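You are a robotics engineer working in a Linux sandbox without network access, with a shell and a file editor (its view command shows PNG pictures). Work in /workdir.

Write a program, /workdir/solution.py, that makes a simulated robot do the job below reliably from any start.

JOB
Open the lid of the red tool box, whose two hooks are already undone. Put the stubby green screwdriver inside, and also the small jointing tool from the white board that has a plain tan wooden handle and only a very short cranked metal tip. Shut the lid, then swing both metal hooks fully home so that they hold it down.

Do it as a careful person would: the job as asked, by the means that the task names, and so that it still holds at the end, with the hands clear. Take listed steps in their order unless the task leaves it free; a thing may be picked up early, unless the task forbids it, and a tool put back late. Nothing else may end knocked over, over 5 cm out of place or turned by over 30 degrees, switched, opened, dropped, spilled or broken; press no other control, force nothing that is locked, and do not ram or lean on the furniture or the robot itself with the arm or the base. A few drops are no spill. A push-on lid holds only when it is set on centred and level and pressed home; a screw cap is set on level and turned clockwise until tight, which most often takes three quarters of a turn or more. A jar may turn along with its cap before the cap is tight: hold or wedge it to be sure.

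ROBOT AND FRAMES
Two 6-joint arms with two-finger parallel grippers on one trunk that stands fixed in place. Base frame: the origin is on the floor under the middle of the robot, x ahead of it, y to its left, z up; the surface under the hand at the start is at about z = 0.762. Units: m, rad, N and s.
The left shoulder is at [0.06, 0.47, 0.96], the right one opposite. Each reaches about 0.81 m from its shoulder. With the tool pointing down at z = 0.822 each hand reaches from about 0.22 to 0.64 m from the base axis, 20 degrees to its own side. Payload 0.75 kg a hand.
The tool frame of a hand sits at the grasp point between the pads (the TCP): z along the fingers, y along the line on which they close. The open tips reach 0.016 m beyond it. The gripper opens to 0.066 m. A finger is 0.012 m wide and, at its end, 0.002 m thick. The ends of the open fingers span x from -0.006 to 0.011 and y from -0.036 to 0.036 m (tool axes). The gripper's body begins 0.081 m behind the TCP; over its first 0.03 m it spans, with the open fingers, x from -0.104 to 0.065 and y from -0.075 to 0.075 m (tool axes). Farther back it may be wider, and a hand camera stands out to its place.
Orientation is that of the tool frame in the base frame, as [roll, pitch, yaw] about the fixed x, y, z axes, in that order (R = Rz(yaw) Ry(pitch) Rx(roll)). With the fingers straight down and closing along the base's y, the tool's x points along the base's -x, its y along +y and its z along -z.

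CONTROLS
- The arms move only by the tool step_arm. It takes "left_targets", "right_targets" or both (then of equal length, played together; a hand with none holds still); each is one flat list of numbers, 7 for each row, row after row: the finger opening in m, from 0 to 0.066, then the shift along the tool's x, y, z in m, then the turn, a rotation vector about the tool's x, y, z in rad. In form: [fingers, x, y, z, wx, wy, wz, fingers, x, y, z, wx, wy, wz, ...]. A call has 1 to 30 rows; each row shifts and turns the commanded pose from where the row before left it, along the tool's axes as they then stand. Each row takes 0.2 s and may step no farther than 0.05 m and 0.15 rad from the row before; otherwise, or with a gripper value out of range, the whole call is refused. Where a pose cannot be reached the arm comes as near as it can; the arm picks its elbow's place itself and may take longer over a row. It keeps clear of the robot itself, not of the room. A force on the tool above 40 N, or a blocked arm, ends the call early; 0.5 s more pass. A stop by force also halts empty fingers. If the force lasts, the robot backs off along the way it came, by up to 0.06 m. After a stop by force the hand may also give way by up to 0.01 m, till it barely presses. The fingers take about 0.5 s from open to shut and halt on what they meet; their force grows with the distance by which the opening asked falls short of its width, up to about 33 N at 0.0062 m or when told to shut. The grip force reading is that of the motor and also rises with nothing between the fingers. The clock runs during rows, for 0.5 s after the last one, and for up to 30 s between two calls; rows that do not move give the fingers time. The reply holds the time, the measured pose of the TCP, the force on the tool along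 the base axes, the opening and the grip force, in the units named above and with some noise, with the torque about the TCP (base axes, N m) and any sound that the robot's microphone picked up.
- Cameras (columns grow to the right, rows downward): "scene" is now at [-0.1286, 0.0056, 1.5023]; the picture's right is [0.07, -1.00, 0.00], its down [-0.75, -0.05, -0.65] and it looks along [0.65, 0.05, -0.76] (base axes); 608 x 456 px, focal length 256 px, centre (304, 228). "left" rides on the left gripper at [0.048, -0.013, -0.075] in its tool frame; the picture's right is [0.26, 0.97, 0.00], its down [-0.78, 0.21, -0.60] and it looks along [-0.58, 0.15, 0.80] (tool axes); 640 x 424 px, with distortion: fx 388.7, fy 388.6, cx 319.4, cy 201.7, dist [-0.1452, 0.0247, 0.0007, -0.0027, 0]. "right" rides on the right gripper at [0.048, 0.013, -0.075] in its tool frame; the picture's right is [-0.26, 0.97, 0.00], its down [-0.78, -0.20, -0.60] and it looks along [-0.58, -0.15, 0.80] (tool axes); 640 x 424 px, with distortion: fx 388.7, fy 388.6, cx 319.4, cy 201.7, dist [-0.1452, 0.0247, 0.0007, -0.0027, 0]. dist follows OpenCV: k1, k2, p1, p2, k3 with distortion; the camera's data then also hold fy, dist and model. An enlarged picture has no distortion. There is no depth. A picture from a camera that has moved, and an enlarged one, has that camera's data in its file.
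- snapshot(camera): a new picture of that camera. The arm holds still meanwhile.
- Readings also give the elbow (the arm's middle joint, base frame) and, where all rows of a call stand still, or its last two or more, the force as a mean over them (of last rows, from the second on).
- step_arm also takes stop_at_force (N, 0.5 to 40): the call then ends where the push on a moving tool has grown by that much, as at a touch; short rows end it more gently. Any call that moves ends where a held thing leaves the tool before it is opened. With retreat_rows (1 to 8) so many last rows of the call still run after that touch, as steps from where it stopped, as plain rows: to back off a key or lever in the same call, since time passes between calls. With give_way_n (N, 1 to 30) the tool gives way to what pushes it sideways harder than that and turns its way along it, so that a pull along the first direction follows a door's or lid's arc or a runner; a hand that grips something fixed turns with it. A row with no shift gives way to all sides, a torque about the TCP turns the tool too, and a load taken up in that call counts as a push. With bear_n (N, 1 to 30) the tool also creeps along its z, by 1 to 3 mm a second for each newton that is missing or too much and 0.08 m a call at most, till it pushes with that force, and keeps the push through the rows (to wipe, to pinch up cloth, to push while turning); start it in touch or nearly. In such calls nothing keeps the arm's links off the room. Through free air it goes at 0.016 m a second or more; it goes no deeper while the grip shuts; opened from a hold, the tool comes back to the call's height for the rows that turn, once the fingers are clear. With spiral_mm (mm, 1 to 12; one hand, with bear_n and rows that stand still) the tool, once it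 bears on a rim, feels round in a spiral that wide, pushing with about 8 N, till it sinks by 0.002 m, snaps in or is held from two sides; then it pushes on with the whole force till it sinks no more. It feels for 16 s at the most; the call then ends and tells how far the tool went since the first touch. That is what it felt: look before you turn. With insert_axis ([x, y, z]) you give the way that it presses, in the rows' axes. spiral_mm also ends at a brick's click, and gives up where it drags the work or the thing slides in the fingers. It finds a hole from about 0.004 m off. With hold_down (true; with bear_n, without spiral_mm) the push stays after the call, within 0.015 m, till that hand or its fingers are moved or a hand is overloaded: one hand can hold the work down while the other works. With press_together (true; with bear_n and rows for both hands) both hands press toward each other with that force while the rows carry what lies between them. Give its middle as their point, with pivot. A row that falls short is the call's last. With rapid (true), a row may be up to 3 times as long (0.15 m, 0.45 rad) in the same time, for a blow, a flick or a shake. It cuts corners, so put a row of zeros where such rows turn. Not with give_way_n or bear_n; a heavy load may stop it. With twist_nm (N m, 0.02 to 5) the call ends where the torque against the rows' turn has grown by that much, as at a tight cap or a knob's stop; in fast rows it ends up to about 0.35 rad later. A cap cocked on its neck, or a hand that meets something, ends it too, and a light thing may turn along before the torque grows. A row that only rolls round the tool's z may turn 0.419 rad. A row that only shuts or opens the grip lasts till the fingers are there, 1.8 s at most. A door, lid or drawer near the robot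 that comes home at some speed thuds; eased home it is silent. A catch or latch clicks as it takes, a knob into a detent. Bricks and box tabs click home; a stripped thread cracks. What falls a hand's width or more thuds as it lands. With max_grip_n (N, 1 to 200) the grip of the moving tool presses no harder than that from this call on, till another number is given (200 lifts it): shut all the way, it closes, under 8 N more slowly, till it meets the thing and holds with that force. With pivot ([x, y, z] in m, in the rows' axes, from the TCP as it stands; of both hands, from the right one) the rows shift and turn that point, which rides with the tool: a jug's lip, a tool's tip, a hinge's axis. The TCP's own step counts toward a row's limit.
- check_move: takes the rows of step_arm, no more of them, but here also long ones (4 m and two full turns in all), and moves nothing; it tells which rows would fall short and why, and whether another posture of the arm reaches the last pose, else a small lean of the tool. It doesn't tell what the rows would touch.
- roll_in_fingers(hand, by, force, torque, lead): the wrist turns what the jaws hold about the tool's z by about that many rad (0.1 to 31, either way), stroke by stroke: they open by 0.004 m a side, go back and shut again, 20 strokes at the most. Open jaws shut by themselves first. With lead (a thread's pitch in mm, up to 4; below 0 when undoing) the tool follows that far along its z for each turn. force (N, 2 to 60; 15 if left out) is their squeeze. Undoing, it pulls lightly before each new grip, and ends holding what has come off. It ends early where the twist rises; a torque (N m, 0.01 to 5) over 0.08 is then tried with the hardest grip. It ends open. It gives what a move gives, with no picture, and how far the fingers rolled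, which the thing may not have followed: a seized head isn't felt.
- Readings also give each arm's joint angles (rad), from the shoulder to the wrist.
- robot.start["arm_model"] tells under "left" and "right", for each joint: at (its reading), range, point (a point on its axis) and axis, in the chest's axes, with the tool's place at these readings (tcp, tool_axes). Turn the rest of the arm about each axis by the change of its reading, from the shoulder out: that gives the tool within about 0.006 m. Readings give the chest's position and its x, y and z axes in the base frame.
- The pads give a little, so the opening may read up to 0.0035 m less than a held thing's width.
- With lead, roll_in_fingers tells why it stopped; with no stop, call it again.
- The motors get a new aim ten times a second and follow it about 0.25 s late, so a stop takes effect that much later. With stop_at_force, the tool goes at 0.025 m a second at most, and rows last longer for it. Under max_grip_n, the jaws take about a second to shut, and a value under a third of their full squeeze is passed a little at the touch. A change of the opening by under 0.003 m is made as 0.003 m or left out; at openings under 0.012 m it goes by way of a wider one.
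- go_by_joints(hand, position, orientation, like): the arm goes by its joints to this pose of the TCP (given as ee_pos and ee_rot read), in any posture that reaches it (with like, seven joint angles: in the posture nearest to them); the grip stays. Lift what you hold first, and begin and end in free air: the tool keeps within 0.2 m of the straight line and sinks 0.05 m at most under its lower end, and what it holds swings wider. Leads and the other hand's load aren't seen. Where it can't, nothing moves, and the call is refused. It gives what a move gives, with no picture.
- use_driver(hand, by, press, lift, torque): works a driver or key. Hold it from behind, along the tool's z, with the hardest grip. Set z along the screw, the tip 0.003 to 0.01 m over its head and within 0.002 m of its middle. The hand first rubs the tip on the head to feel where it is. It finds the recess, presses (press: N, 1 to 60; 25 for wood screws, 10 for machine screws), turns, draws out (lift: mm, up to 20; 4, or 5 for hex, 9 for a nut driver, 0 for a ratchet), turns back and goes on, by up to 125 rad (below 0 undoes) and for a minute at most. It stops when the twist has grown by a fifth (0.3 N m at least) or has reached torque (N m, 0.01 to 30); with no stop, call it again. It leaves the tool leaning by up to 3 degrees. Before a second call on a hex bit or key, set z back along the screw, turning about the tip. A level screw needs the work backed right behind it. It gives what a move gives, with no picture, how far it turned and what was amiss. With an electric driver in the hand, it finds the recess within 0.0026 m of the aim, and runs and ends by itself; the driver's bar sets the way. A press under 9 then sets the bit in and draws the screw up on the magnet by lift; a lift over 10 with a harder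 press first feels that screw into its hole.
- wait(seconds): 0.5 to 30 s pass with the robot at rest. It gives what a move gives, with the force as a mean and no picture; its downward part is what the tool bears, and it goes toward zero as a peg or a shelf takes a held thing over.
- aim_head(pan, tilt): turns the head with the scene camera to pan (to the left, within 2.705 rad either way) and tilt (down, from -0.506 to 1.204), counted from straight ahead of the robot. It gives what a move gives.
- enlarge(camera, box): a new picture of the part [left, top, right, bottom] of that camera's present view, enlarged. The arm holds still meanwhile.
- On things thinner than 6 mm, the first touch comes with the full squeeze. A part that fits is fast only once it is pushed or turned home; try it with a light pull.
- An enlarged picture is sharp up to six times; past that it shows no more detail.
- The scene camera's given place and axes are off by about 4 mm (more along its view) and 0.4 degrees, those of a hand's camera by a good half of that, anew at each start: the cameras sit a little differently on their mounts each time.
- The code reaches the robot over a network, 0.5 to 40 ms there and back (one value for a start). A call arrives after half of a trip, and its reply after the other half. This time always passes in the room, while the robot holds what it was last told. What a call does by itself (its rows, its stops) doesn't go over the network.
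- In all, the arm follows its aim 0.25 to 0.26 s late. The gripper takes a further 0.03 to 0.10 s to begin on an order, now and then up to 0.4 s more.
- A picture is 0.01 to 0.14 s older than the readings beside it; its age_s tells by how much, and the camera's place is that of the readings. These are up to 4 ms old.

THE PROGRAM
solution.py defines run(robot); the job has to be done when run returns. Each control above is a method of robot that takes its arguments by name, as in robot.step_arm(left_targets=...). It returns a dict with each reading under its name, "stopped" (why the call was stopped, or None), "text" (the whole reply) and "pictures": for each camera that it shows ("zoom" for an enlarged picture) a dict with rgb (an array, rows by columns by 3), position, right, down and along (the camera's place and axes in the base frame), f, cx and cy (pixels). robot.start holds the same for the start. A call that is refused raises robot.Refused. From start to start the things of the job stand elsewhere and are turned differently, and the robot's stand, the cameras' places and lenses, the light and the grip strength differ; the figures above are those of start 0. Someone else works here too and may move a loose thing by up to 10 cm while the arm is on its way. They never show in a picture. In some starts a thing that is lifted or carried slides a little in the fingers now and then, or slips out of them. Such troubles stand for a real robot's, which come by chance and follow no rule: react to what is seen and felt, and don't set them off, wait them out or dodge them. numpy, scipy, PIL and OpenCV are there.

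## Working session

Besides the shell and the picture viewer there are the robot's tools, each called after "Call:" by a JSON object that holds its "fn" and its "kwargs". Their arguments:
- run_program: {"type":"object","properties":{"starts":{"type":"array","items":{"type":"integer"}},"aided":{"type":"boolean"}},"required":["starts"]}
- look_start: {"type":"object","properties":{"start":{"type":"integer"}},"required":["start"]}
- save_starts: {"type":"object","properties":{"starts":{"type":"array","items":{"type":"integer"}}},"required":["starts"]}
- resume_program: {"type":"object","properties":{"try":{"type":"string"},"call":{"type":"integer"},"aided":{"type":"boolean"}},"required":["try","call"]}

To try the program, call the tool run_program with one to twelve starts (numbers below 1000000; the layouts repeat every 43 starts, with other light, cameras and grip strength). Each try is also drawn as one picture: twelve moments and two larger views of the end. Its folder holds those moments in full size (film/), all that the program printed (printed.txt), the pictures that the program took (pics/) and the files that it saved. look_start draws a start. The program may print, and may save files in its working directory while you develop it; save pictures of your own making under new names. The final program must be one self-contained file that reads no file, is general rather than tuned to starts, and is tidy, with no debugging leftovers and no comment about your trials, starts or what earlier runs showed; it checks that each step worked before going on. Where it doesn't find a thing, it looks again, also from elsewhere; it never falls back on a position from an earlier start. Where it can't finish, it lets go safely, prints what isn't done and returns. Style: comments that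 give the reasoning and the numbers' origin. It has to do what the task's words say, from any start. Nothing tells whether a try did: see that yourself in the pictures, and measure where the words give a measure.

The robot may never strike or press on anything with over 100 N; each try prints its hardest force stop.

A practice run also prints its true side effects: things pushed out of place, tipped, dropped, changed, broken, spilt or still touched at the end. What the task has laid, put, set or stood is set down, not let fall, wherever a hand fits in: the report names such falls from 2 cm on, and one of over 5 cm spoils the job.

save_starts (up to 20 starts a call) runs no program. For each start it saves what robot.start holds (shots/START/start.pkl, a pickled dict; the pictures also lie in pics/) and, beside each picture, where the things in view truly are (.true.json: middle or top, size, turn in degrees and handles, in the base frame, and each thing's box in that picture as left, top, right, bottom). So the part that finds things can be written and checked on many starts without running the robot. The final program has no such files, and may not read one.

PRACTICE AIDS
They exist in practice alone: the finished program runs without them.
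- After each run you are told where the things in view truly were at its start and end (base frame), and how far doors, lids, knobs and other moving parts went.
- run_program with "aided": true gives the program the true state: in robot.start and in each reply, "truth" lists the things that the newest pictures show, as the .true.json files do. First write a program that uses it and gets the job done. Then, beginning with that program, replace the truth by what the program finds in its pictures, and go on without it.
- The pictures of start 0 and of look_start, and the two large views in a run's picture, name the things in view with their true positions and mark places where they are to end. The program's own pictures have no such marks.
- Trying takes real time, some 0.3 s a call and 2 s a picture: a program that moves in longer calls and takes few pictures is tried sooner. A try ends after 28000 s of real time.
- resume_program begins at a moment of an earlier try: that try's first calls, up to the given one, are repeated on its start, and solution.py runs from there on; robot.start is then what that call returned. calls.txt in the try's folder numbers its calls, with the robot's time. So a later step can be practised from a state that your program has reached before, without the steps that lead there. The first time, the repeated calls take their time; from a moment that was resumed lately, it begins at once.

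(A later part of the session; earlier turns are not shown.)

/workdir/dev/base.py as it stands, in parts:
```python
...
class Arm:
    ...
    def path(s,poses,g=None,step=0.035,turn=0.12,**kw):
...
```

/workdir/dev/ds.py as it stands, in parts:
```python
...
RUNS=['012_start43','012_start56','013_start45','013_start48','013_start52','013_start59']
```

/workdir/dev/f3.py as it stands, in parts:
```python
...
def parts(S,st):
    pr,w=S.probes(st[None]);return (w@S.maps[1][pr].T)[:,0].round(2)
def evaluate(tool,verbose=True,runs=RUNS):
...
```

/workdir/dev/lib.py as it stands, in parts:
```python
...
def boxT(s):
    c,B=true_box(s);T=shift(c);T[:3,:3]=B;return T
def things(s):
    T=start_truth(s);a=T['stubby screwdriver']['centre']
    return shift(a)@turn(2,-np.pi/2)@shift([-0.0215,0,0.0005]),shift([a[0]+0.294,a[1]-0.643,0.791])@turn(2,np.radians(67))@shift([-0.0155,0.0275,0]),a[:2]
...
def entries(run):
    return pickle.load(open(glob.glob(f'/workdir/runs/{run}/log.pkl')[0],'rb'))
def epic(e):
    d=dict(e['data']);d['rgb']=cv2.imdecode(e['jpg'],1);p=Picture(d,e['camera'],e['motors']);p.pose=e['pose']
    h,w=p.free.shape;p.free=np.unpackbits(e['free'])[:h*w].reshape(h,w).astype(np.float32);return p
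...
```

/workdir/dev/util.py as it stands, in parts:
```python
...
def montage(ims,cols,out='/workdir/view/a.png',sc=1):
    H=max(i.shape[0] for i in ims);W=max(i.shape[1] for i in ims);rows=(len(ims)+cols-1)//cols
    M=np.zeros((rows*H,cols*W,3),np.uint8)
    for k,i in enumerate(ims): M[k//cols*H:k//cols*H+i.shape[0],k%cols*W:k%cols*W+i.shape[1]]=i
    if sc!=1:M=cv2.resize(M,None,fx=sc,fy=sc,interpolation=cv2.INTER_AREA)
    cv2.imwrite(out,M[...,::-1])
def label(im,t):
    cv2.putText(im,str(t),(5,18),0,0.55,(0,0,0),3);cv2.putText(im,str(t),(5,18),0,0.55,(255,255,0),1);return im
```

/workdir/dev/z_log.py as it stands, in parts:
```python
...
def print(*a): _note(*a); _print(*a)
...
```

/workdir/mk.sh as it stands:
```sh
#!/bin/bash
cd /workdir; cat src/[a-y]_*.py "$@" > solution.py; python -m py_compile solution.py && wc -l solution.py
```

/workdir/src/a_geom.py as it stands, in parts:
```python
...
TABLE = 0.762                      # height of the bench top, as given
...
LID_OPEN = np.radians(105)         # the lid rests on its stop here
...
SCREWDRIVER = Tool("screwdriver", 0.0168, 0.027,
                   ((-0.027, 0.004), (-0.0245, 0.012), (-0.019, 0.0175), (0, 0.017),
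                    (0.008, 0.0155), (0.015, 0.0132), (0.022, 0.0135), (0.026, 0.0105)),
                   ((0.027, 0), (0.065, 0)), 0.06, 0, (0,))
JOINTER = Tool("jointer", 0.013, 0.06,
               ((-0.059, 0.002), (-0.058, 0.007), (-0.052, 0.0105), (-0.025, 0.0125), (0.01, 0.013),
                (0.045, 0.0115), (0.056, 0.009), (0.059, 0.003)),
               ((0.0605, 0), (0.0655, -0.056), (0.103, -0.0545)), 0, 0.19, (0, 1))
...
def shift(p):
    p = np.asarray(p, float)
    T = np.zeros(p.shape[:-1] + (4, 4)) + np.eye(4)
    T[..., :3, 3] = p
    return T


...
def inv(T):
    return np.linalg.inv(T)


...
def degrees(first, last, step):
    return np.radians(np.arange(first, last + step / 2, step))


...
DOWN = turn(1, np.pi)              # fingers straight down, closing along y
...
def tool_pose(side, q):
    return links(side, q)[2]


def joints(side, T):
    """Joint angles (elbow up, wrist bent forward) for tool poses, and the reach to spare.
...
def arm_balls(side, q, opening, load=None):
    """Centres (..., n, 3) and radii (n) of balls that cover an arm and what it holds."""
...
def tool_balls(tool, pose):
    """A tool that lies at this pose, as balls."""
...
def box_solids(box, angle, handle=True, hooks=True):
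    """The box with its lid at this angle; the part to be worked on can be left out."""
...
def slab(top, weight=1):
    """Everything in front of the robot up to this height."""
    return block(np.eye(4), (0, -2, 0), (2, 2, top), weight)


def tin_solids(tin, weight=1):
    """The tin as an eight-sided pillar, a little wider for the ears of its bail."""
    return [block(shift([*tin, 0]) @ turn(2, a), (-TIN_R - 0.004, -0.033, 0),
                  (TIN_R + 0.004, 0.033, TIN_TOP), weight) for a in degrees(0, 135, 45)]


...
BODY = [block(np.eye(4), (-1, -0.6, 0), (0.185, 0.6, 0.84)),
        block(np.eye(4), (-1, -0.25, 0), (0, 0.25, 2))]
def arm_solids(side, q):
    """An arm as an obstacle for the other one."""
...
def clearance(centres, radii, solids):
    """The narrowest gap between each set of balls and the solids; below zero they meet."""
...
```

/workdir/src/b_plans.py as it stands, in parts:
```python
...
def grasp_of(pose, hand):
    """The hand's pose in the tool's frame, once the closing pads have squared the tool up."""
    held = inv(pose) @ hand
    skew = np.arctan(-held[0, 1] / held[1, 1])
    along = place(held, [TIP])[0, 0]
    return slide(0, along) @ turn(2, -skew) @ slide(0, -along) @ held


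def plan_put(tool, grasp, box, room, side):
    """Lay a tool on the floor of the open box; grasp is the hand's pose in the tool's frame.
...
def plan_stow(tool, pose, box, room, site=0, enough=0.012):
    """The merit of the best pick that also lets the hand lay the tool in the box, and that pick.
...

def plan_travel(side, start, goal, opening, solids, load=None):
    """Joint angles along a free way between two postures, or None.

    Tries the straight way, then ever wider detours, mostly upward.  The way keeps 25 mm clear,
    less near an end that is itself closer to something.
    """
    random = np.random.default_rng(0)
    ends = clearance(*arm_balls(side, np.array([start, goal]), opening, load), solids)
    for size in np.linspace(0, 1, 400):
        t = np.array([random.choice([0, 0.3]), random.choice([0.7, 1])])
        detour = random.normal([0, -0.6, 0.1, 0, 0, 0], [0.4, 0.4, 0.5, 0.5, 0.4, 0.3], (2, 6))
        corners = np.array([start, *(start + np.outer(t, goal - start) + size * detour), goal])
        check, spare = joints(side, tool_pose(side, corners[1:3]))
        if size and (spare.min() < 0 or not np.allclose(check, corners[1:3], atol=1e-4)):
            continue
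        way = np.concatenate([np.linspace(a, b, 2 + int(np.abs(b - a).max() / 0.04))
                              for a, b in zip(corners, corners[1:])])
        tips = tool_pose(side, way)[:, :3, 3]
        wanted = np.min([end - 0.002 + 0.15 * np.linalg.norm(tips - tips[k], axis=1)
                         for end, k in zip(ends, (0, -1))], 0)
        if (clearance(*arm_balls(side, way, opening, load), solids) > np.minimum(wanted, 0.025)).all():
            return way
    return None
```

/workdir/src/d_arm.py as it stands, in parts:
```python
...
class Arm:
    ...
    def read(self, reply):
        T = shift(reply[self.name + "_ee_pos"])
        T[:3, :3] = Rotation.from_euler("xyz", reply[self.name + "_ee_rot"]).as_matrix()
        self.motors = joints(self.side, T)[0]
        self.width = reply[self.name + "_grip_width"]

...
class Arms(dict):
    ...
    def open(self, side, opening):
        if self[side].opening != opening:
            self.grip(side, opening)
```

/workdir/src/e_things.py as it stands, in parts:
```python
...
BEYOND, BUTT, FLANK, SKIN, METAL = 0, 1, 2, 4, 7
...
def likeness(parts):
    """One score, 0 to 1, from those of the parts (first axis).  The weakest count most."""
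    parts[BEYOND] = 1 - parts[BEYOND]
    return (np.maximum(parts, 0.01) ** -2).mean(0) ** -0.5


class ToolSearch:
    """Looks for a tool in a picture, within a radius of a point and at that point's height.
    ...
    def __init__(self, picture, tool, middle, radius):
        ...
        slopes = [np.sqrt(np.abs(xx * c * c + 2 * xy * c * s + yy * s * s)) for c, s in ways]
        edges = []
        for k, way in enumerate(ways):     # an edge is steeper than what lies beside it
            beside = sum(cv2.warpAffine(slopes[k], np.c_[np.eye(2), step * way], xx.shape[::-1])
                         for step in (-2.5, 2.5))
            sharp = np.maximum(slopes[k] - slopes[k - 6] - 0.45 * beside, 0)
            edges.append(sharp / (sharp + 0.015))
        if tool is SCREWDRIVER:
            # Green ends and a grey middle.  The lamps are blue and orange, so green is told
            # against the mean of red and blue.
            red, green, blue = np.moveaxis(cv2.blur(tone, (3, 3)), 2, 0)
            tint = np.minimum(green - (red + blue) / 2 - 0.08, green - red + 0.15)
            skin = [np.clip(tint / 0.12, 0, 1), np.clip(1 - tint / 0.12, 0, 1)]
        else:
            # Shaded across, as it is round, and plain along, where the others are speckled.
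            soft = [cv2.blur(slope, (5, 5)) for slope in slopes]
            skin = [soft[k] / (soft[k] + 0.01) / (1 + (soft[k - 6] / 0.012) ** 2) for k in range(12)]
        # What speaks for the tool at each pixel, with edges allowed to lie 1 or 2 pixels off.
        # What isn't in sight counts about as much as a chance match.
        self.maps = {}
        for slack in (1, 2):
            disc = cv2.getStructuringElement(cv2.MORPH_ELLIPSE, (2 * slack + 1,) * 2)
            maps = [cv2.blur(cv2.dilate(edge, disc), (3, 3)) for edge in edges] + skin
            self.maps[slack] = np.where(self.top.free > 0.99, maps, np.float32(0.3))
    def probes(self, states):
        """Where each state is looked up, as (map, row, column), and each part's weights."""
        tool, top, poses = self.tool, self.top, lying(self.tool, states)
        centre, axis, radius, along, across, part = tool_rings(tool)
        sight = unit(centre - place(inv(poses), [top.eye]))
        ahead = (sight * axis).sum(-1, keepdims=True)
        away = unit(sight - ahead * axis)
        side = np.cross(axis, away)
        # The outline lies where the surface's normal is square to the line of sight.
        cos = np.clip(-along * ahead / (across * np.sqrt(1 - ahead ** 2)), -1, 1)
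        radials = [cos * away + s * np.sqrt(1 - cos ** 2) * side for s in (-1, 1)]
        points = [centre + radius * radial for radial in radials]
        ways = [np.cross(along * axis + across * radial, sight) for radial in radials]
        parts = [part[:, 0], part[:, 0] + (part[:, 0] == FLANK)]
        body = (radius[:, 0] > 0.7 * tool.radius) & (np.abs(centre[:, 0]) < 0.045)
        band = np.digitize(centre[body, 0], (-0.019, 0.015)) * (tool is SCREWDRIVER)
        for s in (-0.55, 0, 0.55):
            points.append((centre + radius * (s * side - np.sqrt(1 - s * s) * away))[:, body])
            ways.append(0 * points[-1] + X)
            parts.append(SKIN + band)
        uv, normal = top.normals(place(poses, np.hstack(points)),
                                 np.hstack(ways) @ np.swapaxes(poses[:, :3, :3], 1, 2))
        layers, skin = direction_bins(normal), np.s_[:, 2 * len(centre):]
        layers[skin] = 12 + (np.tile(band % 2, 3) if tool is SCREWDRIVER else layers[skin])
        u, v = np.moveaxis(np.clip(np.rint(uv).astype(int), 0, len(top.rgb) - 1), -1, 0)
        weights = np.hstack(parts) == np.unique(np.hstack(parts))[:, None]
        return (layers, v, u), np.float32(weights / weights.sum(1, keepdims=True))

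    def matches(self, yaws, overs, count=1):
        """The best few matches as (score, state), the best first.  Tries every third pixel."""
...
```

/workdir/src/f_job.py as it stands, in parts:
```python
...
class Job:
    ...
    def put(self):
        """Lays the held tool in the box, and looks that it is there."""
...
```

```bash
cd /workdir; cp src/e_things.py dev/e_things_old.py; python - <<'E'
p='src/e_things.py';s=open(p).read()
a=s[s.index("            # Green ends and a grey middle."):s.index("        else:\n            # Shaded across")]
b='''            # Green ends and a grey middle.  The lamps are blue and orange and the box throws red
            # light, so the ends' tint only counts against the middle's: see probes.
            red, green, blue = np.moveaxis(cv2.blur(tone, (3, 3)), 2, 0)
            tint = np.minimum(green - (red + blue) / 2, green - red + 0.4)
            skin = [0.3 + 4 * tint, 0.3 - 4 * tint]
'''
s=s.replace(a,b)
a='''        return (layers, v, u), np.float32(weights / weights.sum(1, keepdims=True))
'''
b='''        weights = np.float32(weights / weights.sum(1, keepdims=True))
        if tool is SCREWDRIVER:
            weights[SKIN:METAL] = np.array([[2, 2, 0], [1, 2, 1], [0, 2, 2]]) / 4 @ weights[SKIN:METAL]
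        return (layers, v, u), weights
'''
assert a in s;s=s.replace(a,b)
s=s.replace("(np.maximum(parts, 0.01) ** -2)","(np.clip(parts, 0.01, 1) ** -2)")
open(p,'w').write(s)
E
cd dev; cat > v3.py <<'E'
exec(open('f3.py').read().split("if __name__")[0])
for run,call in (('015_start51',75),('015_start86',108),('015_start86',134),('015_start51',82),('015_start51',90),('015_start51',188)):
    e=[e for e in entries(run) if e['call']==call][0];p=epic(e)
    mid=np.r_[e['truth']['stubby screwdriver']['centre'][:2],0.782]
    S=ToolSearch(p,SCREWDRIVER,mid,0.1)
    for sc,st in S.matches(degrees(0,355,5),(0,),3): print(run,call,round(sc,2),st,parts(S,st))
evaluate(SCREWDRIVER,runs=RUNS+['015_start51','015_start86'])
E
time OMP_NUM_THREADS=1 python v3.py 2>&1 | cut -c1-200 | tail -60
```

```text
48 86 neg -1 0.00 None 0.47 [0.3  0.56 0.49 0.68 0.49 0.44 0.38 0.36] 0.3s
48 95 scene 0 0.71 [0.02 0.73 0.61 0.55 0.8  0.86 0.92 0.62] 0.47 [0.   0.56 0.38 0.38 0.64 0.53 0.42 0.42] 0.8s
48 116 scene -1 0.25 [0.02 0.54 0.51 0.45 0.75 0.77 0.8  0.09] 0.58 [0.04 0.52 0.49 0.47 0.61 0.67 0.73 0.51] 0.8s
48 139 part -1 0.59 [0.17 0.53 0.36 0.74 0.57 0.75 0.93 0.63] 0.59 [0.08 0.55 0.49 0.49 0.64 0.7  0.75 0.48] 0.9s
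52 18 neg -1 0.00 None 0.48 [0.35 0.55 0.4  0.8  0.39 0.41 0.43 0.49] 0.4s
52 20 neg -1 0.00 None 0.49 [0.42 0.47 0.4  0.83 0.45 0.49 0.54 0.45] 0.2s
52 40 neg -1 0.00 None 0.56 [0.23 0.84 0.6  0.65 0.48 0.5  0.52 0.43] 0.4s
52 42 neg -1 0.00 None 0.51 [0.3  0.51 0.69 0.59 0.56 0.58 0.61 0.3 ] 0.2s
52 88 scene 0 0.73 [0.01 0.89 0.62 0.55 0.94 0.93 0.92 0.56] 0.56 [0.25 0.55 0.46 0.46 1.26 0.98 0.7  0.39] 0.7s
52 111 part -1 0.33 [0.07 0.3  0.3  0.3  0.3  0.3  0.3  0.36] 0.58 [0.11 0.57 0.51 0.42 1.05 0.81 0.56 0.49] 0.8s
52 132 part -1 0.47 [0.27 0.3  0.46 0.76 0.3  0.61 0.92 0.69] 0.56 [0.16 0.65 0.42 0.48 1.23 0.96 0.7  0.37] 0.7s
59 18 neg -1 0.00 None 0.48 [0.25 0.74 0.62 0.4  0.4  0.45 0.51 0.38] 0.3s
59 40 neg -1 0.00 None 0.47 [0.3  0.48 0.4  0.54 0.52 0.45 0.38 0.48] 0.3s
59 42 neg -1 0.00 None 0.49 [0.06 0.43 0.39 0.51 0.45 0.57 0.69 0.38] 0.1s
59 63 neg -1 0.00 None 0.50 [0.3  0.54 0.39 0.81 0.61 0.51 0.42 0.41] 0.2s
59 93 far 0 0.80 [0.02 0.72 0.7  0.6  1.04 0.99 0.95 0.81] 0.49 [0.3  0.52 0.6  0.33 0.58 0.54 0.5  0.45] 0.3s
59 112 scene -1 0.16 [0.09 0.14 0.23 0.08 0.29 0.3  0.31 0.13] 0.60 [0.19 0.63 0.52 0.51 0.77 0.8  0.83 0.42] 0.7s
51 20 mid 0 0.79 [0.   0.61 0.74 0.69 1.04 0.92 0.8  0.85] 0.51 [0.3  0.44 0.42 0.37 1.06 0.84 0.63 0.41] 0.1s
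51 27 neg -1 0.00 None 0.47 [0.29 0.37 0.4  0.78 0.39 0.46 0.53 0.48] 0.1s
51 77 part -1 0.32 [0.3 0.3 0.3 0.3 0.3 0.3 0.3 0.3] 0.32 [0.3 0.3 0.3 0.3 0.3 0.3 0.3 0.3] 0.7s
51 78 scene -1 0.77 [0.19 0.8  0.79 0.73 1.06 0.88 0.71 0.62] 0.53 [0.07 0.37 0.33 0.6  0.82 0.82 0.82 0.55] 0.7s
51 79 part -1 0.51 [0.3  0.79 0.36 0.71 0.88 0.71 0.54 0.3 ] 0.47 [0.27 0.3  0.53 0.31 1.16 0.86 0.56 0.49] 0.6s
51 80 part -1 0.33 [0.04 0.3  0.3  0.3  0.3  0.3  0.3  0.46] 0.54 [0.2  0.73 0.31 0.48 1.   0.91 0.83 0.44] 0.8s
51 82 far 0 0.85 [0.   0.88 0.9  0.66 1.22 1.   0.78 0.77] 0.50 [0.3  0.46 0.47 0.5  0.67 0.56 0.44 0.42] 0.3s
51 86 far 0 0.80 [0.   0.79 0.73 0.65 1.17 0.93 0.69 0.86] 0.55 [0.03 0.34 0.62 0.39 1.46 1.14 0.82 0.5 ] 0.3s
51 88 far 0 0.88 [0.01 0.88 0.88 0.86 1.33 1.04 0.75 0.79] 0.48 [0.02 0.46 0.4  0.54 0.53 0.56 0.58 0.32] 0.3s
51 90 part -1 0.32 [0.3 0.3 0.3 0.3 0.3 0.3 0.3 0.3] 0.55 [0.16 0.46 0.51 0.45 0.76 0.78 0.81 0.38] 0.3s
51 94 part -1 0.35 [0.3  0.8  0.33 0.38 0.3  0.3  0.3  0.3 ] 0.51 [0.18 0.71 0.32 0.61 0.62 0.53 0.44 0.49] 0.3s
51 97 part -1 0.34 [0.   0.3  0.34 0.3  0.3  0.3  0.3  0.44] 0.43 [0.28 0.31 0.29 0.38 0.99 0.71 0.43 0.57] 0.3s
51 100 part -1 0.32 [0.3 0.3 0.3 0.3 0.3 0.3 0.3 0.3] 0.47 [0.11 0.32 0.45 0.42 1.37 0.96 0.56 0.32] 0.3s
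51 103 part -1 0.32 [0.3 0.3 0.3 0.3 0.3 0.3 0.3 0.3] 0.45 [0.24 0.46 0.41 0.3  0.48 0.67 0.85 0.36] 0.3s
51 105 part 0 0.68 [0.3  0.7  0.83 0.78 1.03 0.89 0.75 0.4 ] 0.55 [0.15 0.44 0.54 0.42 0.63 0.66 0.69 0.53] 0.3s
51 108 far 0 0.80 [0.12 0.85 0.68 0.66 1.17 0.95 0.74 0.82] 0.63 [0.24 0.65 0.69 0.57 0.54 0.6  0.66 0.65] 0.2s
51 110 part -1 0.17 [0.   0.27 0.4  0.2  0.86 0.5  0.14 0.08] 0.43 [0.42 0.81 0.24 0.67 0.47 0.42 0.36 0.64] 0.3s
51 113 part -1 0.32 [0.3 0.3 0.3 0.3 0.3 0.3 0.3 0.3] 0.45 [0.31 0.41 0.41 0.35 0.49 0.46 0.43 0.63] 0.3s
51 116 part -1 0.32 [0.3 0.3 0.3 0.3 0.3 0.3 0.3 0.3] 0.43 [0.02 0.36 0.41 0.48 0.4  0.4  0.4  0.48] 0.3s
51 118 part -1 0.32 [0.3 0.3 0.3 0.3 0.3 0.3 0.3 0.3] 0.41 [0.12 0.31 0.24 0.34 0.56 0.63 0.7  0.54] 0.3s
51 121 part -1 0.32 [0.3 0.3 0.3 0.3 0.3 0.3 0.3 0.3] 0.49 [0.2  0.51 0.36 0.52 0.55 0.51 0.48 0.43] 0.2s
51 123 part -1 0.32 [0.05 0.3  0.3  0.3  0.3  0.3  0.3  0.3 ] 0.49 [0.1  0.64 0.34 0.38 0.81 0.64 0.47 0.41] 0.3s
51 126 part -1 0.32 [0.3 0.3 0.3 0.3 0.3 0.3 0.3 0.3] 0.32 [0.  0.3 0.3 0.3 0.3 0.3 0.3 0.3] 0.2s
51 129 part -1 0.32 [0.3 0.3 0.3 0.3 0.3 0.3 0.3 0.3] 0.38 [0.37 0.26 0.28 0.39 0.6  0.53 0.47 0.37] 0.3s
51 132 part -1 0.32 [0.3 0.3 0.3 0.3 0.3 0.3 0.3 0.3] 0.32 [0.3 0.3 0.3 0.3 0.3 0.3 0.3 0.3] 0.3s
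51 134 part -1 0.32 [0.3 0.3 0.3 0.3 0.3 0.3 0.3 0.3] 0.32 [0.3 0.3 0.3 0.3 0.3 0.3 0.3 0.3] 0.3s
51 137 part -1 0.32 [0.3 0.3 0.3 0.3 0.3 0.3 0.3 0.3] 0.32 [0.3 0.3 0.3 0.3 0.3 0.3 0.3 0.3] 0.3s
51 139 part -1 0.32 [0.3 0.3 0.3 0.3 0.3 0.3 0.3 0.3] 0.32 [0.3 0.3 0.3 0.3 0.3 0.3 0.3 0.3] 0.3s
51 142 part -1 0.32 [0.3 0.3 0.3 0.3 0.3 0.3 0.3 0.3] 0.32 [0.3 0.3 0.3 0.3 0.3 0.3 0.3 0.3] 0.3s
51 145 part -1 0.32 [0.3 0.3 0.3 0.3 0.3 0.3 0.3 0.3] 0.32 [0.3 0.3 0.3 0.3 0.3 0.3 0.3 0.3] 0.3s
51 148 part -1 0.32 [0.3 0.3 0.3 0.3 0.3 0.3 0.3 0.3] 0.32 [0.02 0.3  0.3  0.3  0.3  0.3  0.3  0.33] 0.3s
51 152 part -1 0.34 [0.06 0.3  0.3  0.3  0.3  0.3  0.3  0.59] 0.46 [0.3  0.42 0.66 0.35 0.61 0.52 0.43 0.34] 0.3s
51 157 part -1 0.42 [0.3  0.34 0.3  0.5  0.62 0.61 0.6  0.3 ] 0.45 [0.21 0.33 0.43 0.46 0.65 0.51 0.37 0.39] 0.1s
51 161 part -1 0.32 [0.3 0.3 0.3 0.3 0.3 0.3 0.3 0.3] 0.32 [0.3 0.3 0.3 0.3 0.3 0.3 0.3 0.3] 0.3s
51 166 neg -1 0.00 None 0.51 [0.28 0.63 0.35 0.77 0.42 0.48 0.53 0.54] 0.1s
86 26 neg -1 0.00 None 0.49 [0.3  0.43 0.7  0.49 0.45 0.5  0.55 0.37] 0.1s
86 113 neg -1 0.00 None 0.53 [0.3  0.49 0.51 0.84 0.47 0.44 0.42 0.72] 0.1s
scene 17 rank0 12 missed 5 true [0.16 0.52 0.77] false [0.47 0.59 0.61]
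far 18 rank0 18 missed 0 true [0.74 0.8  0.83] false [0.   0.52 0.63]
mid 22 rank0 22 missed 0 true [0.72 0.75 0.86] false [0.35 0.46 0.51]
part 33 rank0 2 missed 31 true [0.17 0.32 0.32] false [0.45 0.58 0.62]
near 40 rank0 40 missed 0 true [0.6  0.65 0.82] false [0.   0.03 0.44]
neg 37 rank0 0 missed 37 true [0. 0. 0.] false [0.48 0.52 0.56]
real	0m50.660s
user	0m48.905s
sys	0m4.081s
```

```bash
cd /workdir; cp dev/e_things_old.py src/e_things.py; python - <<'E'
p='src/e_things.py';s=open(p).read()
a=s[s.index("            # Green ends and a grey middle."):s.index("        else:\n            # Shaded across")]
b='''            # Green ends and a grey middle.  The lamps are blue and orange, so green is told
            # against the mean of red and blue.  Amid the box's paint the light itself may be red.
            red, green, blue = np.moveaxis(cv2.blur(tone, (3, 3)), 2, 0)
            cast = np.clip(1.5 * cv2.blur(red - green, (60, 60)) - 0.4, 0, 0.5)
            ends, middle = (np.minimum(green - (r + blue) / 2 - 0.08, green - r + 0.15) / 0.12
                            for r in (red - cast, red))
            skin = [np.clip(ends, 0, 1), np.clip(1 - middle, 0, 1)]
'''
s=s.replace(a,b).replace("ends, middle = (","ends, waist = (").replace("1 - middle, 0","1 - waist, 0")
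open(p,'w').write(s)
E
cd dev; time OMP_NUM_THREADS=1 python v3.py 2>&1 | cut -c1-200 | grep -v "part -1" | tail -40
```

```text
015_start51 75 0.87 [ 0.412 -0.002  0.782  5.78   0.   ] [0.03 0.85 0.9  0.7  1.   1.   0.83 0.85]
015_start51 75 0.41 [0.521 0.019 0.782 1.52  0.   ] [0.33 0.33 0.52 0.32 0.33 1.   0.33 0.63]
015_start51 75 0.38 [ 0.412 -0.001  0.782  2.414  0.   ] [0.14 0.32 0.53 0.36 0.95 1.   0.98 0.19]
015_start86 108 0.83 [0.368 0.12  0.782 4.544 0.   ] [0.08 0.63 0.68 0.9  1.   0.89 1.   0.86]
015_start86 108 0.57 [0.366 0.12  0.782 1.4   0.   ] [0.06 0.82 0.42 0.43 0.97 0.87 0.95 0.38]
015_start86 108 0.51 [0.369 0.12  0.782 4.232 0.   ] [0.07 0.68 0.39 0.43 0.97 0.89 0.74 0.29]
015_start86 134 0.76 [0.371 0.121 0.782 4.555 0.   ] [0.13 0.83 0.53 0.66 0.8  0.92 1.   0.85]
015_start86 134 0.52 [0.373 0.12  0.782 1.477 0.   ] [0.04 0.51 0.37 0.51 1.   1.   0.64 0.33]
015_start86 134 0.48 [0.368 0.121 0.782 4.248 0.   ] [0.3  0.69 0.34 0.41 0.83 0.92 0.77 0.3 ]
015_start51 82 0.87 [ 0.412 -0.001  0.782  5.805  0.   ] [0.   0.89 0.89 0.68 1.   1.   0.95 0.76]
015_start51 82 0.38 [ 0.412 -0.003  0.782  2.965  0.   ] [0.14 0.52 0.25 0.55 0.5  1.   1.   0.21]
015_start51 82 0.36 [0.413 0.004 0.782 2.549 0.   ] [0.08 0.38 0.33 0.32 1.   1.   0.86 0.18]
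015_start51 90 0.4 [ 0.499 -0.113  0.782  4.889  0.   ] [0.28 0.3  0.3  0.51 0.3  0.93 0.35 0.62]
015_start51 90 0.34 [0.514 0.083 0.782 1.29  0.   ] [0.3  0.3  0.37 0.3  0.3  0.53 0.3  0.3 ]
015_start51 90 0.34 [ 0.391 -0.068  0.782  2.944  0.   ] [0.16 0.3  0.3  0.34 0.3  0.42 0.3  0.32]
015_start51 188 0.35 [ 0.51  -0.068  0.782  3.34   0.   ] [0.3  0.51 0.28 0.22 0.67 0.88 0.3  0.3 ]
015_start51 188 0.35 [ 0.491 -0.085  0.782  4.584  0.   ] [0.34 0.3  0.3  0.37 0.3  0.51 0.28 0.36]
015_start51 188 0.32 [ 0.51  -0.085  0.782  3.065  0.   ] [0.3  0.55 0.2  0.21 1.   0.98 0.3  0.3 ]
43 17 scene 0 0.82 [0.04 0.72 0.71 0.65 0.97 1.   0.97 0.83] 0.48 [0.1  0.49 0.36 0.45 0.49 1.   0.33 0.57] 0.8s
45 114 scene -1 0.72 [0.42 0.9  0.61 0.7  0.91 0.98 0.83 0.58] 0.53 [0.08 0.55 0.47 0.31 1.   1.   0.82 0.42] 0.7s
48 116 scene -1 0.25 [0.02 0.54 0.51 0.45 0.98 0.91 0.72 0.09] 0.47 [0.1  0.57 0.34 0.43 0.67 1.   0.32 0.46] 0.7s
59 112 scene -1 0.02 [0.07 0.13 0.23 0.08 0.   1.   0.   0.13] 0.38 [0.02 0.32 0.26 0.68 0.66 0.95 0.76 0.21] 0.7s
51 78 scene 0 0.81 [0.14 0.83 0.79 0.74 1.   0.99 0.87 0.62] 0.51 [0.26 0.53 0.34 0.47 0.43 1.   0.57 0.56] 0.9s
51 79 part 0 0.45 [0.3  0.79 0.36 0.67 0.96 0.66 0.3  0.3 ] 0.00 None 0.9s
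scene 17 rank0 14 missed 3 true [0.02 0.53 0.76] false [0.35 0.49 0.53]
far 18 rank0 18 missed 0 true [0.75 0.8  0.84] false [0.   0.38 0.47]
mid 22 rank0 22 missed 0 true [0.73 0.75 0.85] false [0.   0.   0.36]
part 33 rank0 3 missed 30 true [0.12 0.32 0.32] false [0.35 0.46 0.53]
near 40 rank0 40 missed 0 true [0.6  0.66 0.83] false [0. 0. 0.]
neg 37 rank0 0 missed 37 true [0. 0. 0.] false [0.36 0.4  0.42]
real	0m52.705s
user	0m52.038s
sys	0m3.581s
```

```bash
cd /workdir; grep -l "left the tool" runs/*/notes.txt runs/*/printed.txt; grep -B6 -A6 "left the tool" runs/012_start56/notes.txt | cut -c1-160 | head -60; sed -n 1,400p runs/012_start56/calls.txt | cut -c1-100 | sed -n 60,80p
```

```text
runs/012_start56/notes.txt
runs/012_start56/printed.txt
[91]   learn -1 True [  0.77 279.     1.63] box [ 0.422 -0.068] -0.7 (array([4.7, 0.9]), 'lid', 105.0)
[92]   settle -1 2.3
[93]   learn -1 True [  0.78 239.     0.82] box [ 0.422 -0.068] -0.7 (array([4.6, 0.9]), 'lid', 105.0)
[97]   settle -1 1.7
[98] grip screwdriver 0.0339
[99]   truth stubby screwdriver [0.379, 0.31, 0.94] -> [0.401, 0.326, 0.939] -96.0
[99] STOPPED stopped in row 5 (left hand): the held thing left the tool; the commanded pose is now the measured one
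[99] Trouble: stopped in row 5 (left hand): the held thing left the tool; the commanded pose is now the measured one
[100] > survey
[102] lid [1.01 1.25]
[102]   learn 0 True [  0.77 500.     0.43] box [ 0.421 -0.068] -0.8 (array([4.5, 0.8]), 'lid', 105.0)
[102] > put
[102] Trouble: the screwdriver has slipped out of the fingers
[102] > survey
--
[111]   learn -1 True [  0.73 207.     0.4 ] box [ 0.421 -0.068] -0.7 (array([4.2, 1.2]), 'lid', 105.0)
[113]   settle -1 1.8
[114] grip screwdriver 0.0333
[115]   truth stubby screwdriver [0.402, 0.326, 0.94] -> [0.398, 0.326, 1.01] -97.0
[115] > put
[116]   truth stubby screwdriver [0.398, 0.326, 1.01] -> [0.426, 0.215, 0.779] 5.0
[116] STOPPED stopped in row 8 (left hand): the held thing left the tool; the commanded pose is now the measured one
[116] TEXT heard: thud
[116] Trouble: stopped in row 8 (left hand): the held thing left the tool; the commanded pose is now the measured one
[116] > survey
[118] lid [1.   1.26]
[118]   learn 0 True [  0.75 500.     0.44] box [ 0.421 -0.068] -0.7 (array([4.4, 1.1]), 'lid', 105.0)
[118] > put
[118] Trouble: the screwdriver has slipped out of the fingers
[118] > survey
60 156.7 s step_arm
61 160.0 s step_arm
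62 160.0 s enlarge
63 164.4 s step_arm
64 170.2 s step_arm
65 170.2 s snapshot
66 172.0 s step_arm
67 173.3 s step_arm
68 174.4 s step_arm
69 175.3 s step_arm
70 178.2 s step_arm
71 179.3 s step_arm
72 180.5 s step_arm
73 181.6 s step_arm
74 183.5 s step_arm
75 189.2 s step_arm
76 189.2 s snapshot
77 190.9 s step_arm
78 193.0 s step_arm
79 193.9 s step_arm
80 195.4 s step_arm
```

```bash
cd /workdir/dev; cat > v4.py <<'E'
from lib import *
E=entries('015_start86')
ims=[]
for e in E:
    if e['call'] in (26,113,24,25): ims.append(label(epic(e).rgb.copy(),str(e['call'])))
montage(ims,2)
E
OMP_NUM_THREADS=1 python v4.py
```

```text
(no output)
```

View /workdir/view/a.png

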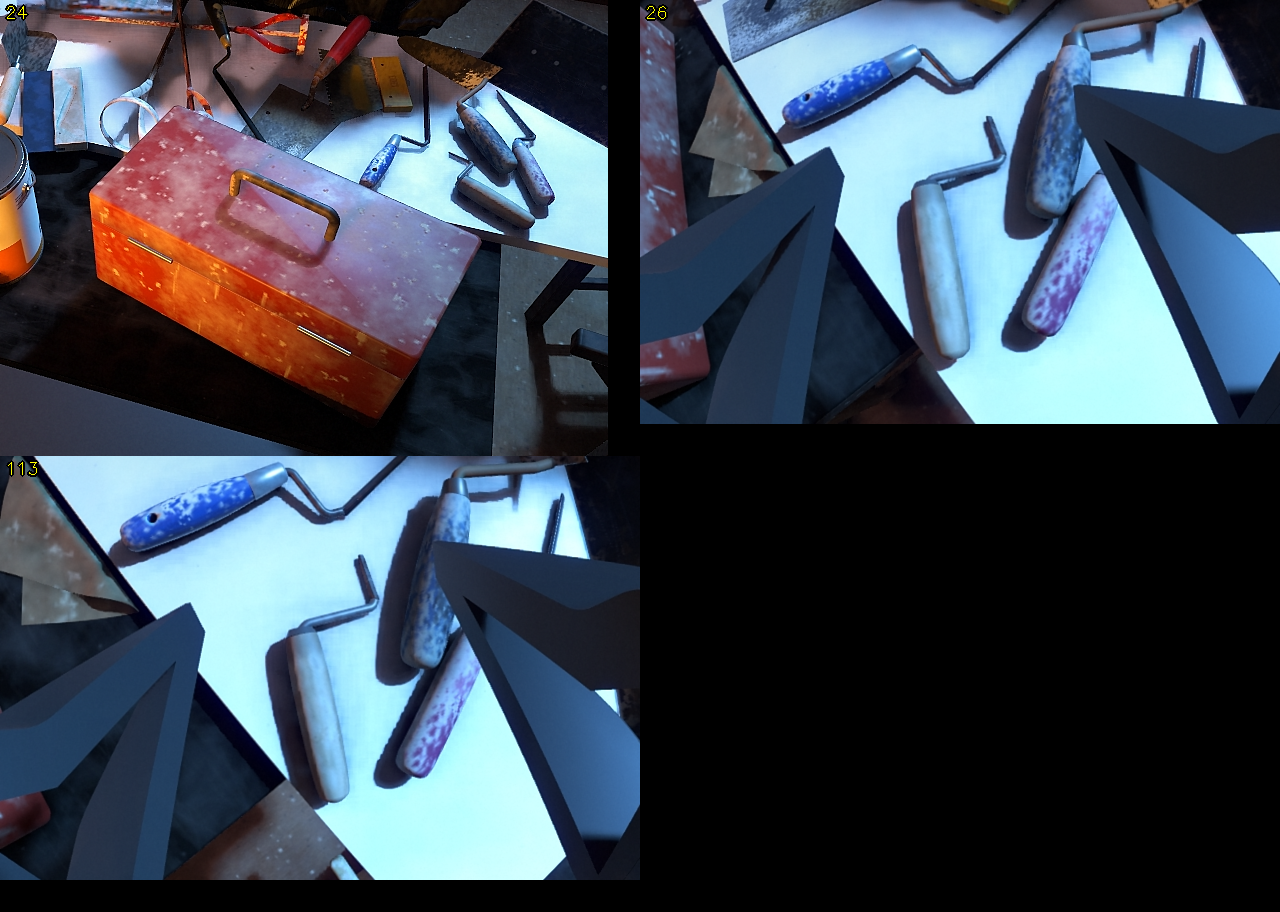

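```bash
cd /workdir; python - <<'E'
p='src/b_plans.py';s=open(p).read()
i=s.index("def plan_travel(")
s=s[:i]+'''def plan_travel(side, start, goal, opening, solids, load=None):
    """Joint angles along a short free way between two postures, or None.

    The straight way competes with random detours over two corners, mostly upward.  A way keeps
    25 mm clear, less near an end that is itself closer to something.  A load is carried low and
    not beyond its way's ends, where the bench may end too.
    """
    def tips(q):
        return tool_pose(side, q)[..., :3, 3]

    def free(ways):
        far = np.linalg.norm(tips(ways)[..., None, :] - ends, axis=-1)
        wanted = np.minimum((gaps - 0.002 + 0.15 * far).min(-1), 0.025)
        return (clearance(*arm_balls(side, ways, opening, load), solids) > wanted).all(-1)

    ends = tips([start, goal])
    gaps = clearance(*arm_balls(side, [start, goal], opening, load), solids)
    random, count = np.random.default_rng(0), 2000
    shares = np.c_[random.choice([0, 0.3], count), random.choice([0.7, 1], count)][..., None]
    detours = random.normal([0, -0.5, 0.1, 0, 0, 0], [0.4, 0.4, 0.5, 0.5, 0.4, 0.3], (count, 2, 6))
    corners = start + shares * (goal - start) + np.linspace(0, 1, count)[:, None, None] * detours
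    same, spare = joints(side, tool_pose(side, corners))
    usable = (spare.min(1) > 0) & (np.abs(same - corners).max((1, 2)) < 1e-4)
    usable[0] = True
    corners = np.array([[start, *pair, goal] for pair in corners[usable]])
    ways = interp1d(range(4), corners, axis=1)(np.linspace(0, 3, 145))
    coarse = ways[:, ::8]
    track = tips(coarse)
    cost = (np.linalg.norm(np.diff(track, axis=1), axis=2).sum(1)
            + 0.2 * np.linalg.norm(np.diff(corners, axis=1), axis=2).sum(1))
    if load is not None:
        cost += np.abs(track - np.clip(track, ends.min(0), ends.max(0))).max(1) @ [3, 10, 3]
    for batch in np.array_split(np.argsort(cost), 1 + len(cost) // 20):
        for way in ways[batch[free(coarse[batch])]]:
            if free(way):
                return way
    return None
'''
open(p,'w').write(s)
E
cd dev; cat > t1.py <<'E'
from lib import *
for s in [8,0,13,2,9,21,6,3,14,25]:
    box=boxT(s);sd,jt,tin=things(s)
    room=BODY+tin_solids(tin,3)+[slab(TABLE,3)]
    for tool,pose in ((SCREWDRIVER,sd),(JOINTER,jt)):
        m,pick=plan_stow(tool,pose,box,room)
        if not pick: print(s,tool.name,'none');continue
        g=grasp_of(pose,pick.path[2]);put=plan_put(tool,g,box,room,pick.side);side=pick.side
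        rest=shift([0.28,0.55*side,1.16])@DOWN
        sol=BODY+tin_solids(tin)+[slab(TABLE+0.07)]+box_solids(box,LID_OPEN)+arm_solids(-side,joints(-side,rest)[0])
        t=time.time();w=plan_travel(side,joints(side,pick.path[3])[0],joints(side,put.path[-1])[0],0,sol,tool_balls(tool,inv(g)))
        if w is None: print(s,tool.name,'no way');continue
        P=tool_pose(side,w)[:,:3,3]
        print(s,tool.name,'%.3f %.1fs'%(m,time.time()-t),P[0],P[-1],P.min(0),P.max(0),'edge',round(tin[1]-0.67,2))
E
OMP_NUM_THREADS=1 python t1.py
```

```text
8 screwdriver 0.016 0.1s [0.38  0.328 1.014] [0.401 0.002 0.942] [0.38  0.002 0.942] [0.411 0.328 1.014] edge -0.36
8 jointer 0.017 0.6s [ 0.641 -0.341  0.871] [ 0.377 -0.088  0.94 ] [ 0.377 -0.369  0.871] [ 0.667 -0.088  1.171] edge -0.36
0 screwdriver none
0 jointer 0.016 0.1s [ 0.638 -0.248  0.866] [0.42  0.076 0.935] [ 0.42  -0.248  0.866] [0.638 0.076 0.956] edge -0.26
13 screwdriver 0.013 0.0s [0.38  0.331 1.014] [0.454 0.046 0.942] [0.38  0.046 0.942] [0.454 0.331 1.014] edge -0.36
13 jointer 0.017 0.1s [ 0.641 -0.341  0.871] [ 0.438 -0.134  0.94 ] [ 0.438 -0.341  0.871] [ 0.641 -0.134  0.96 ] edge -0.36
2 screwdriver 0.018 0.0s [0.38  0.428 1.014] [0.47  0.072 0.942] [0.38  0.072 0.942] [0.471 0.428 1.014] edge -0.26
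2 jointer 0.016 0.5s [ 0.638 -0.248  0.866] [0.449 0.029 0.935] [ 0.449 -0.248  0.866] [0.649 0.029 1.209] edge -0.26
9 screwdriver 0.017 0.0s [0.38  0.328 1.014] [ 0.386 -0.005  0.942] [ 0.38  -0.005  0.942] [0.405 0.328 1.014] edge -0.36
9 jointer 0.017 0.6s [ 0.641 -0.341  0.871] [ 0.358 -0.066  0.94 ] [ 0.318 -0.341  0.871] [ 0.678 -0.066  1.201] edge -0.36
21 screwdriver none
21 jointer 0.017 0.1s [ 0.64  -0.541  0.871] [ 0.39  -0.289  0.94 ] [ 0.39  -0.541  0.871] [ 0.64  -0.289  0.959] edge -0.56
6 screwdriver 0.004 0.0s [0.43  0.189 1.015] [ 0.345 -0.117  0.941] [ 0.345 -0.117  0.941] [0.43  0.189 1.015] edge -0.51
6 jointer 0.002 0.1s [ 0.682 -0.503  0.87 ] [ 0.383 -0.213  0.98 ] [ 0.383 -0.503  0.87 ] [ 0.682 -0.213  0.994] edge -0.51
3 screwdriver 0.014 0.0s [0.38  0.282 1.014] [ 0.373 -0.056  0.948] [ 0.373 -0.056  0.948] [0.396 0.282 1.014] edge -0.41
3 jointer 0.017 0.6s [ 0.641 -0.391  0.871] [ 0.381 -0.147  0.94 ] [ 0.381 -0.391  0.871] [ 0.659 -0.147  1.246] edge -0.41
14 screwdriver 0.018 0.0s [0.38  0.328 1.014] [ 0.346 -0.022  0.942] [ 0.33  -0.022  0.942] [0.383 0.328 1.014] edge -0.36
14 jointer 0.017 0.5s [ 0.641 -0.341  0.871] [ 0.325 -0.057  0.94 ] [ 0.325 -0.341  0.871] [ 0.65  -0.057  1.149] edge -0.36
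25 screwdriver -0.004 0.0s [0.38  0.244 1.011] [ 0.469 -0.029  0.949] [ 0.38  -0.029  0.949] [0.469 0.244 1.011] edge -0.46
25 jointer 0.018 0.2s [ 0.641 -0.436  0.872] [ 0.408 -0.144  0.949] [ 0.408 -0.436  0.872] [ 0.641 -0.144  0.974] edge -0.46
```

```bash
cd /workdir; ./mk.sh dev/z_log.py; cat > n.sh <<'E'
#!/bin/bash
# condensed notes of a run
grep -v "TEXT heard: thud$\|match\|> survey\|lid \[\|tin 0\|learn\|settle\|take_handle\|hook_angle\|front\|calibrate" /workdir/runs/$1/notes.txt | cut -c1-${2:-150} | sed 's/array//g; s/  */ /g'
E
chmod +x n.sh
```

```text
1985 solution.py
```

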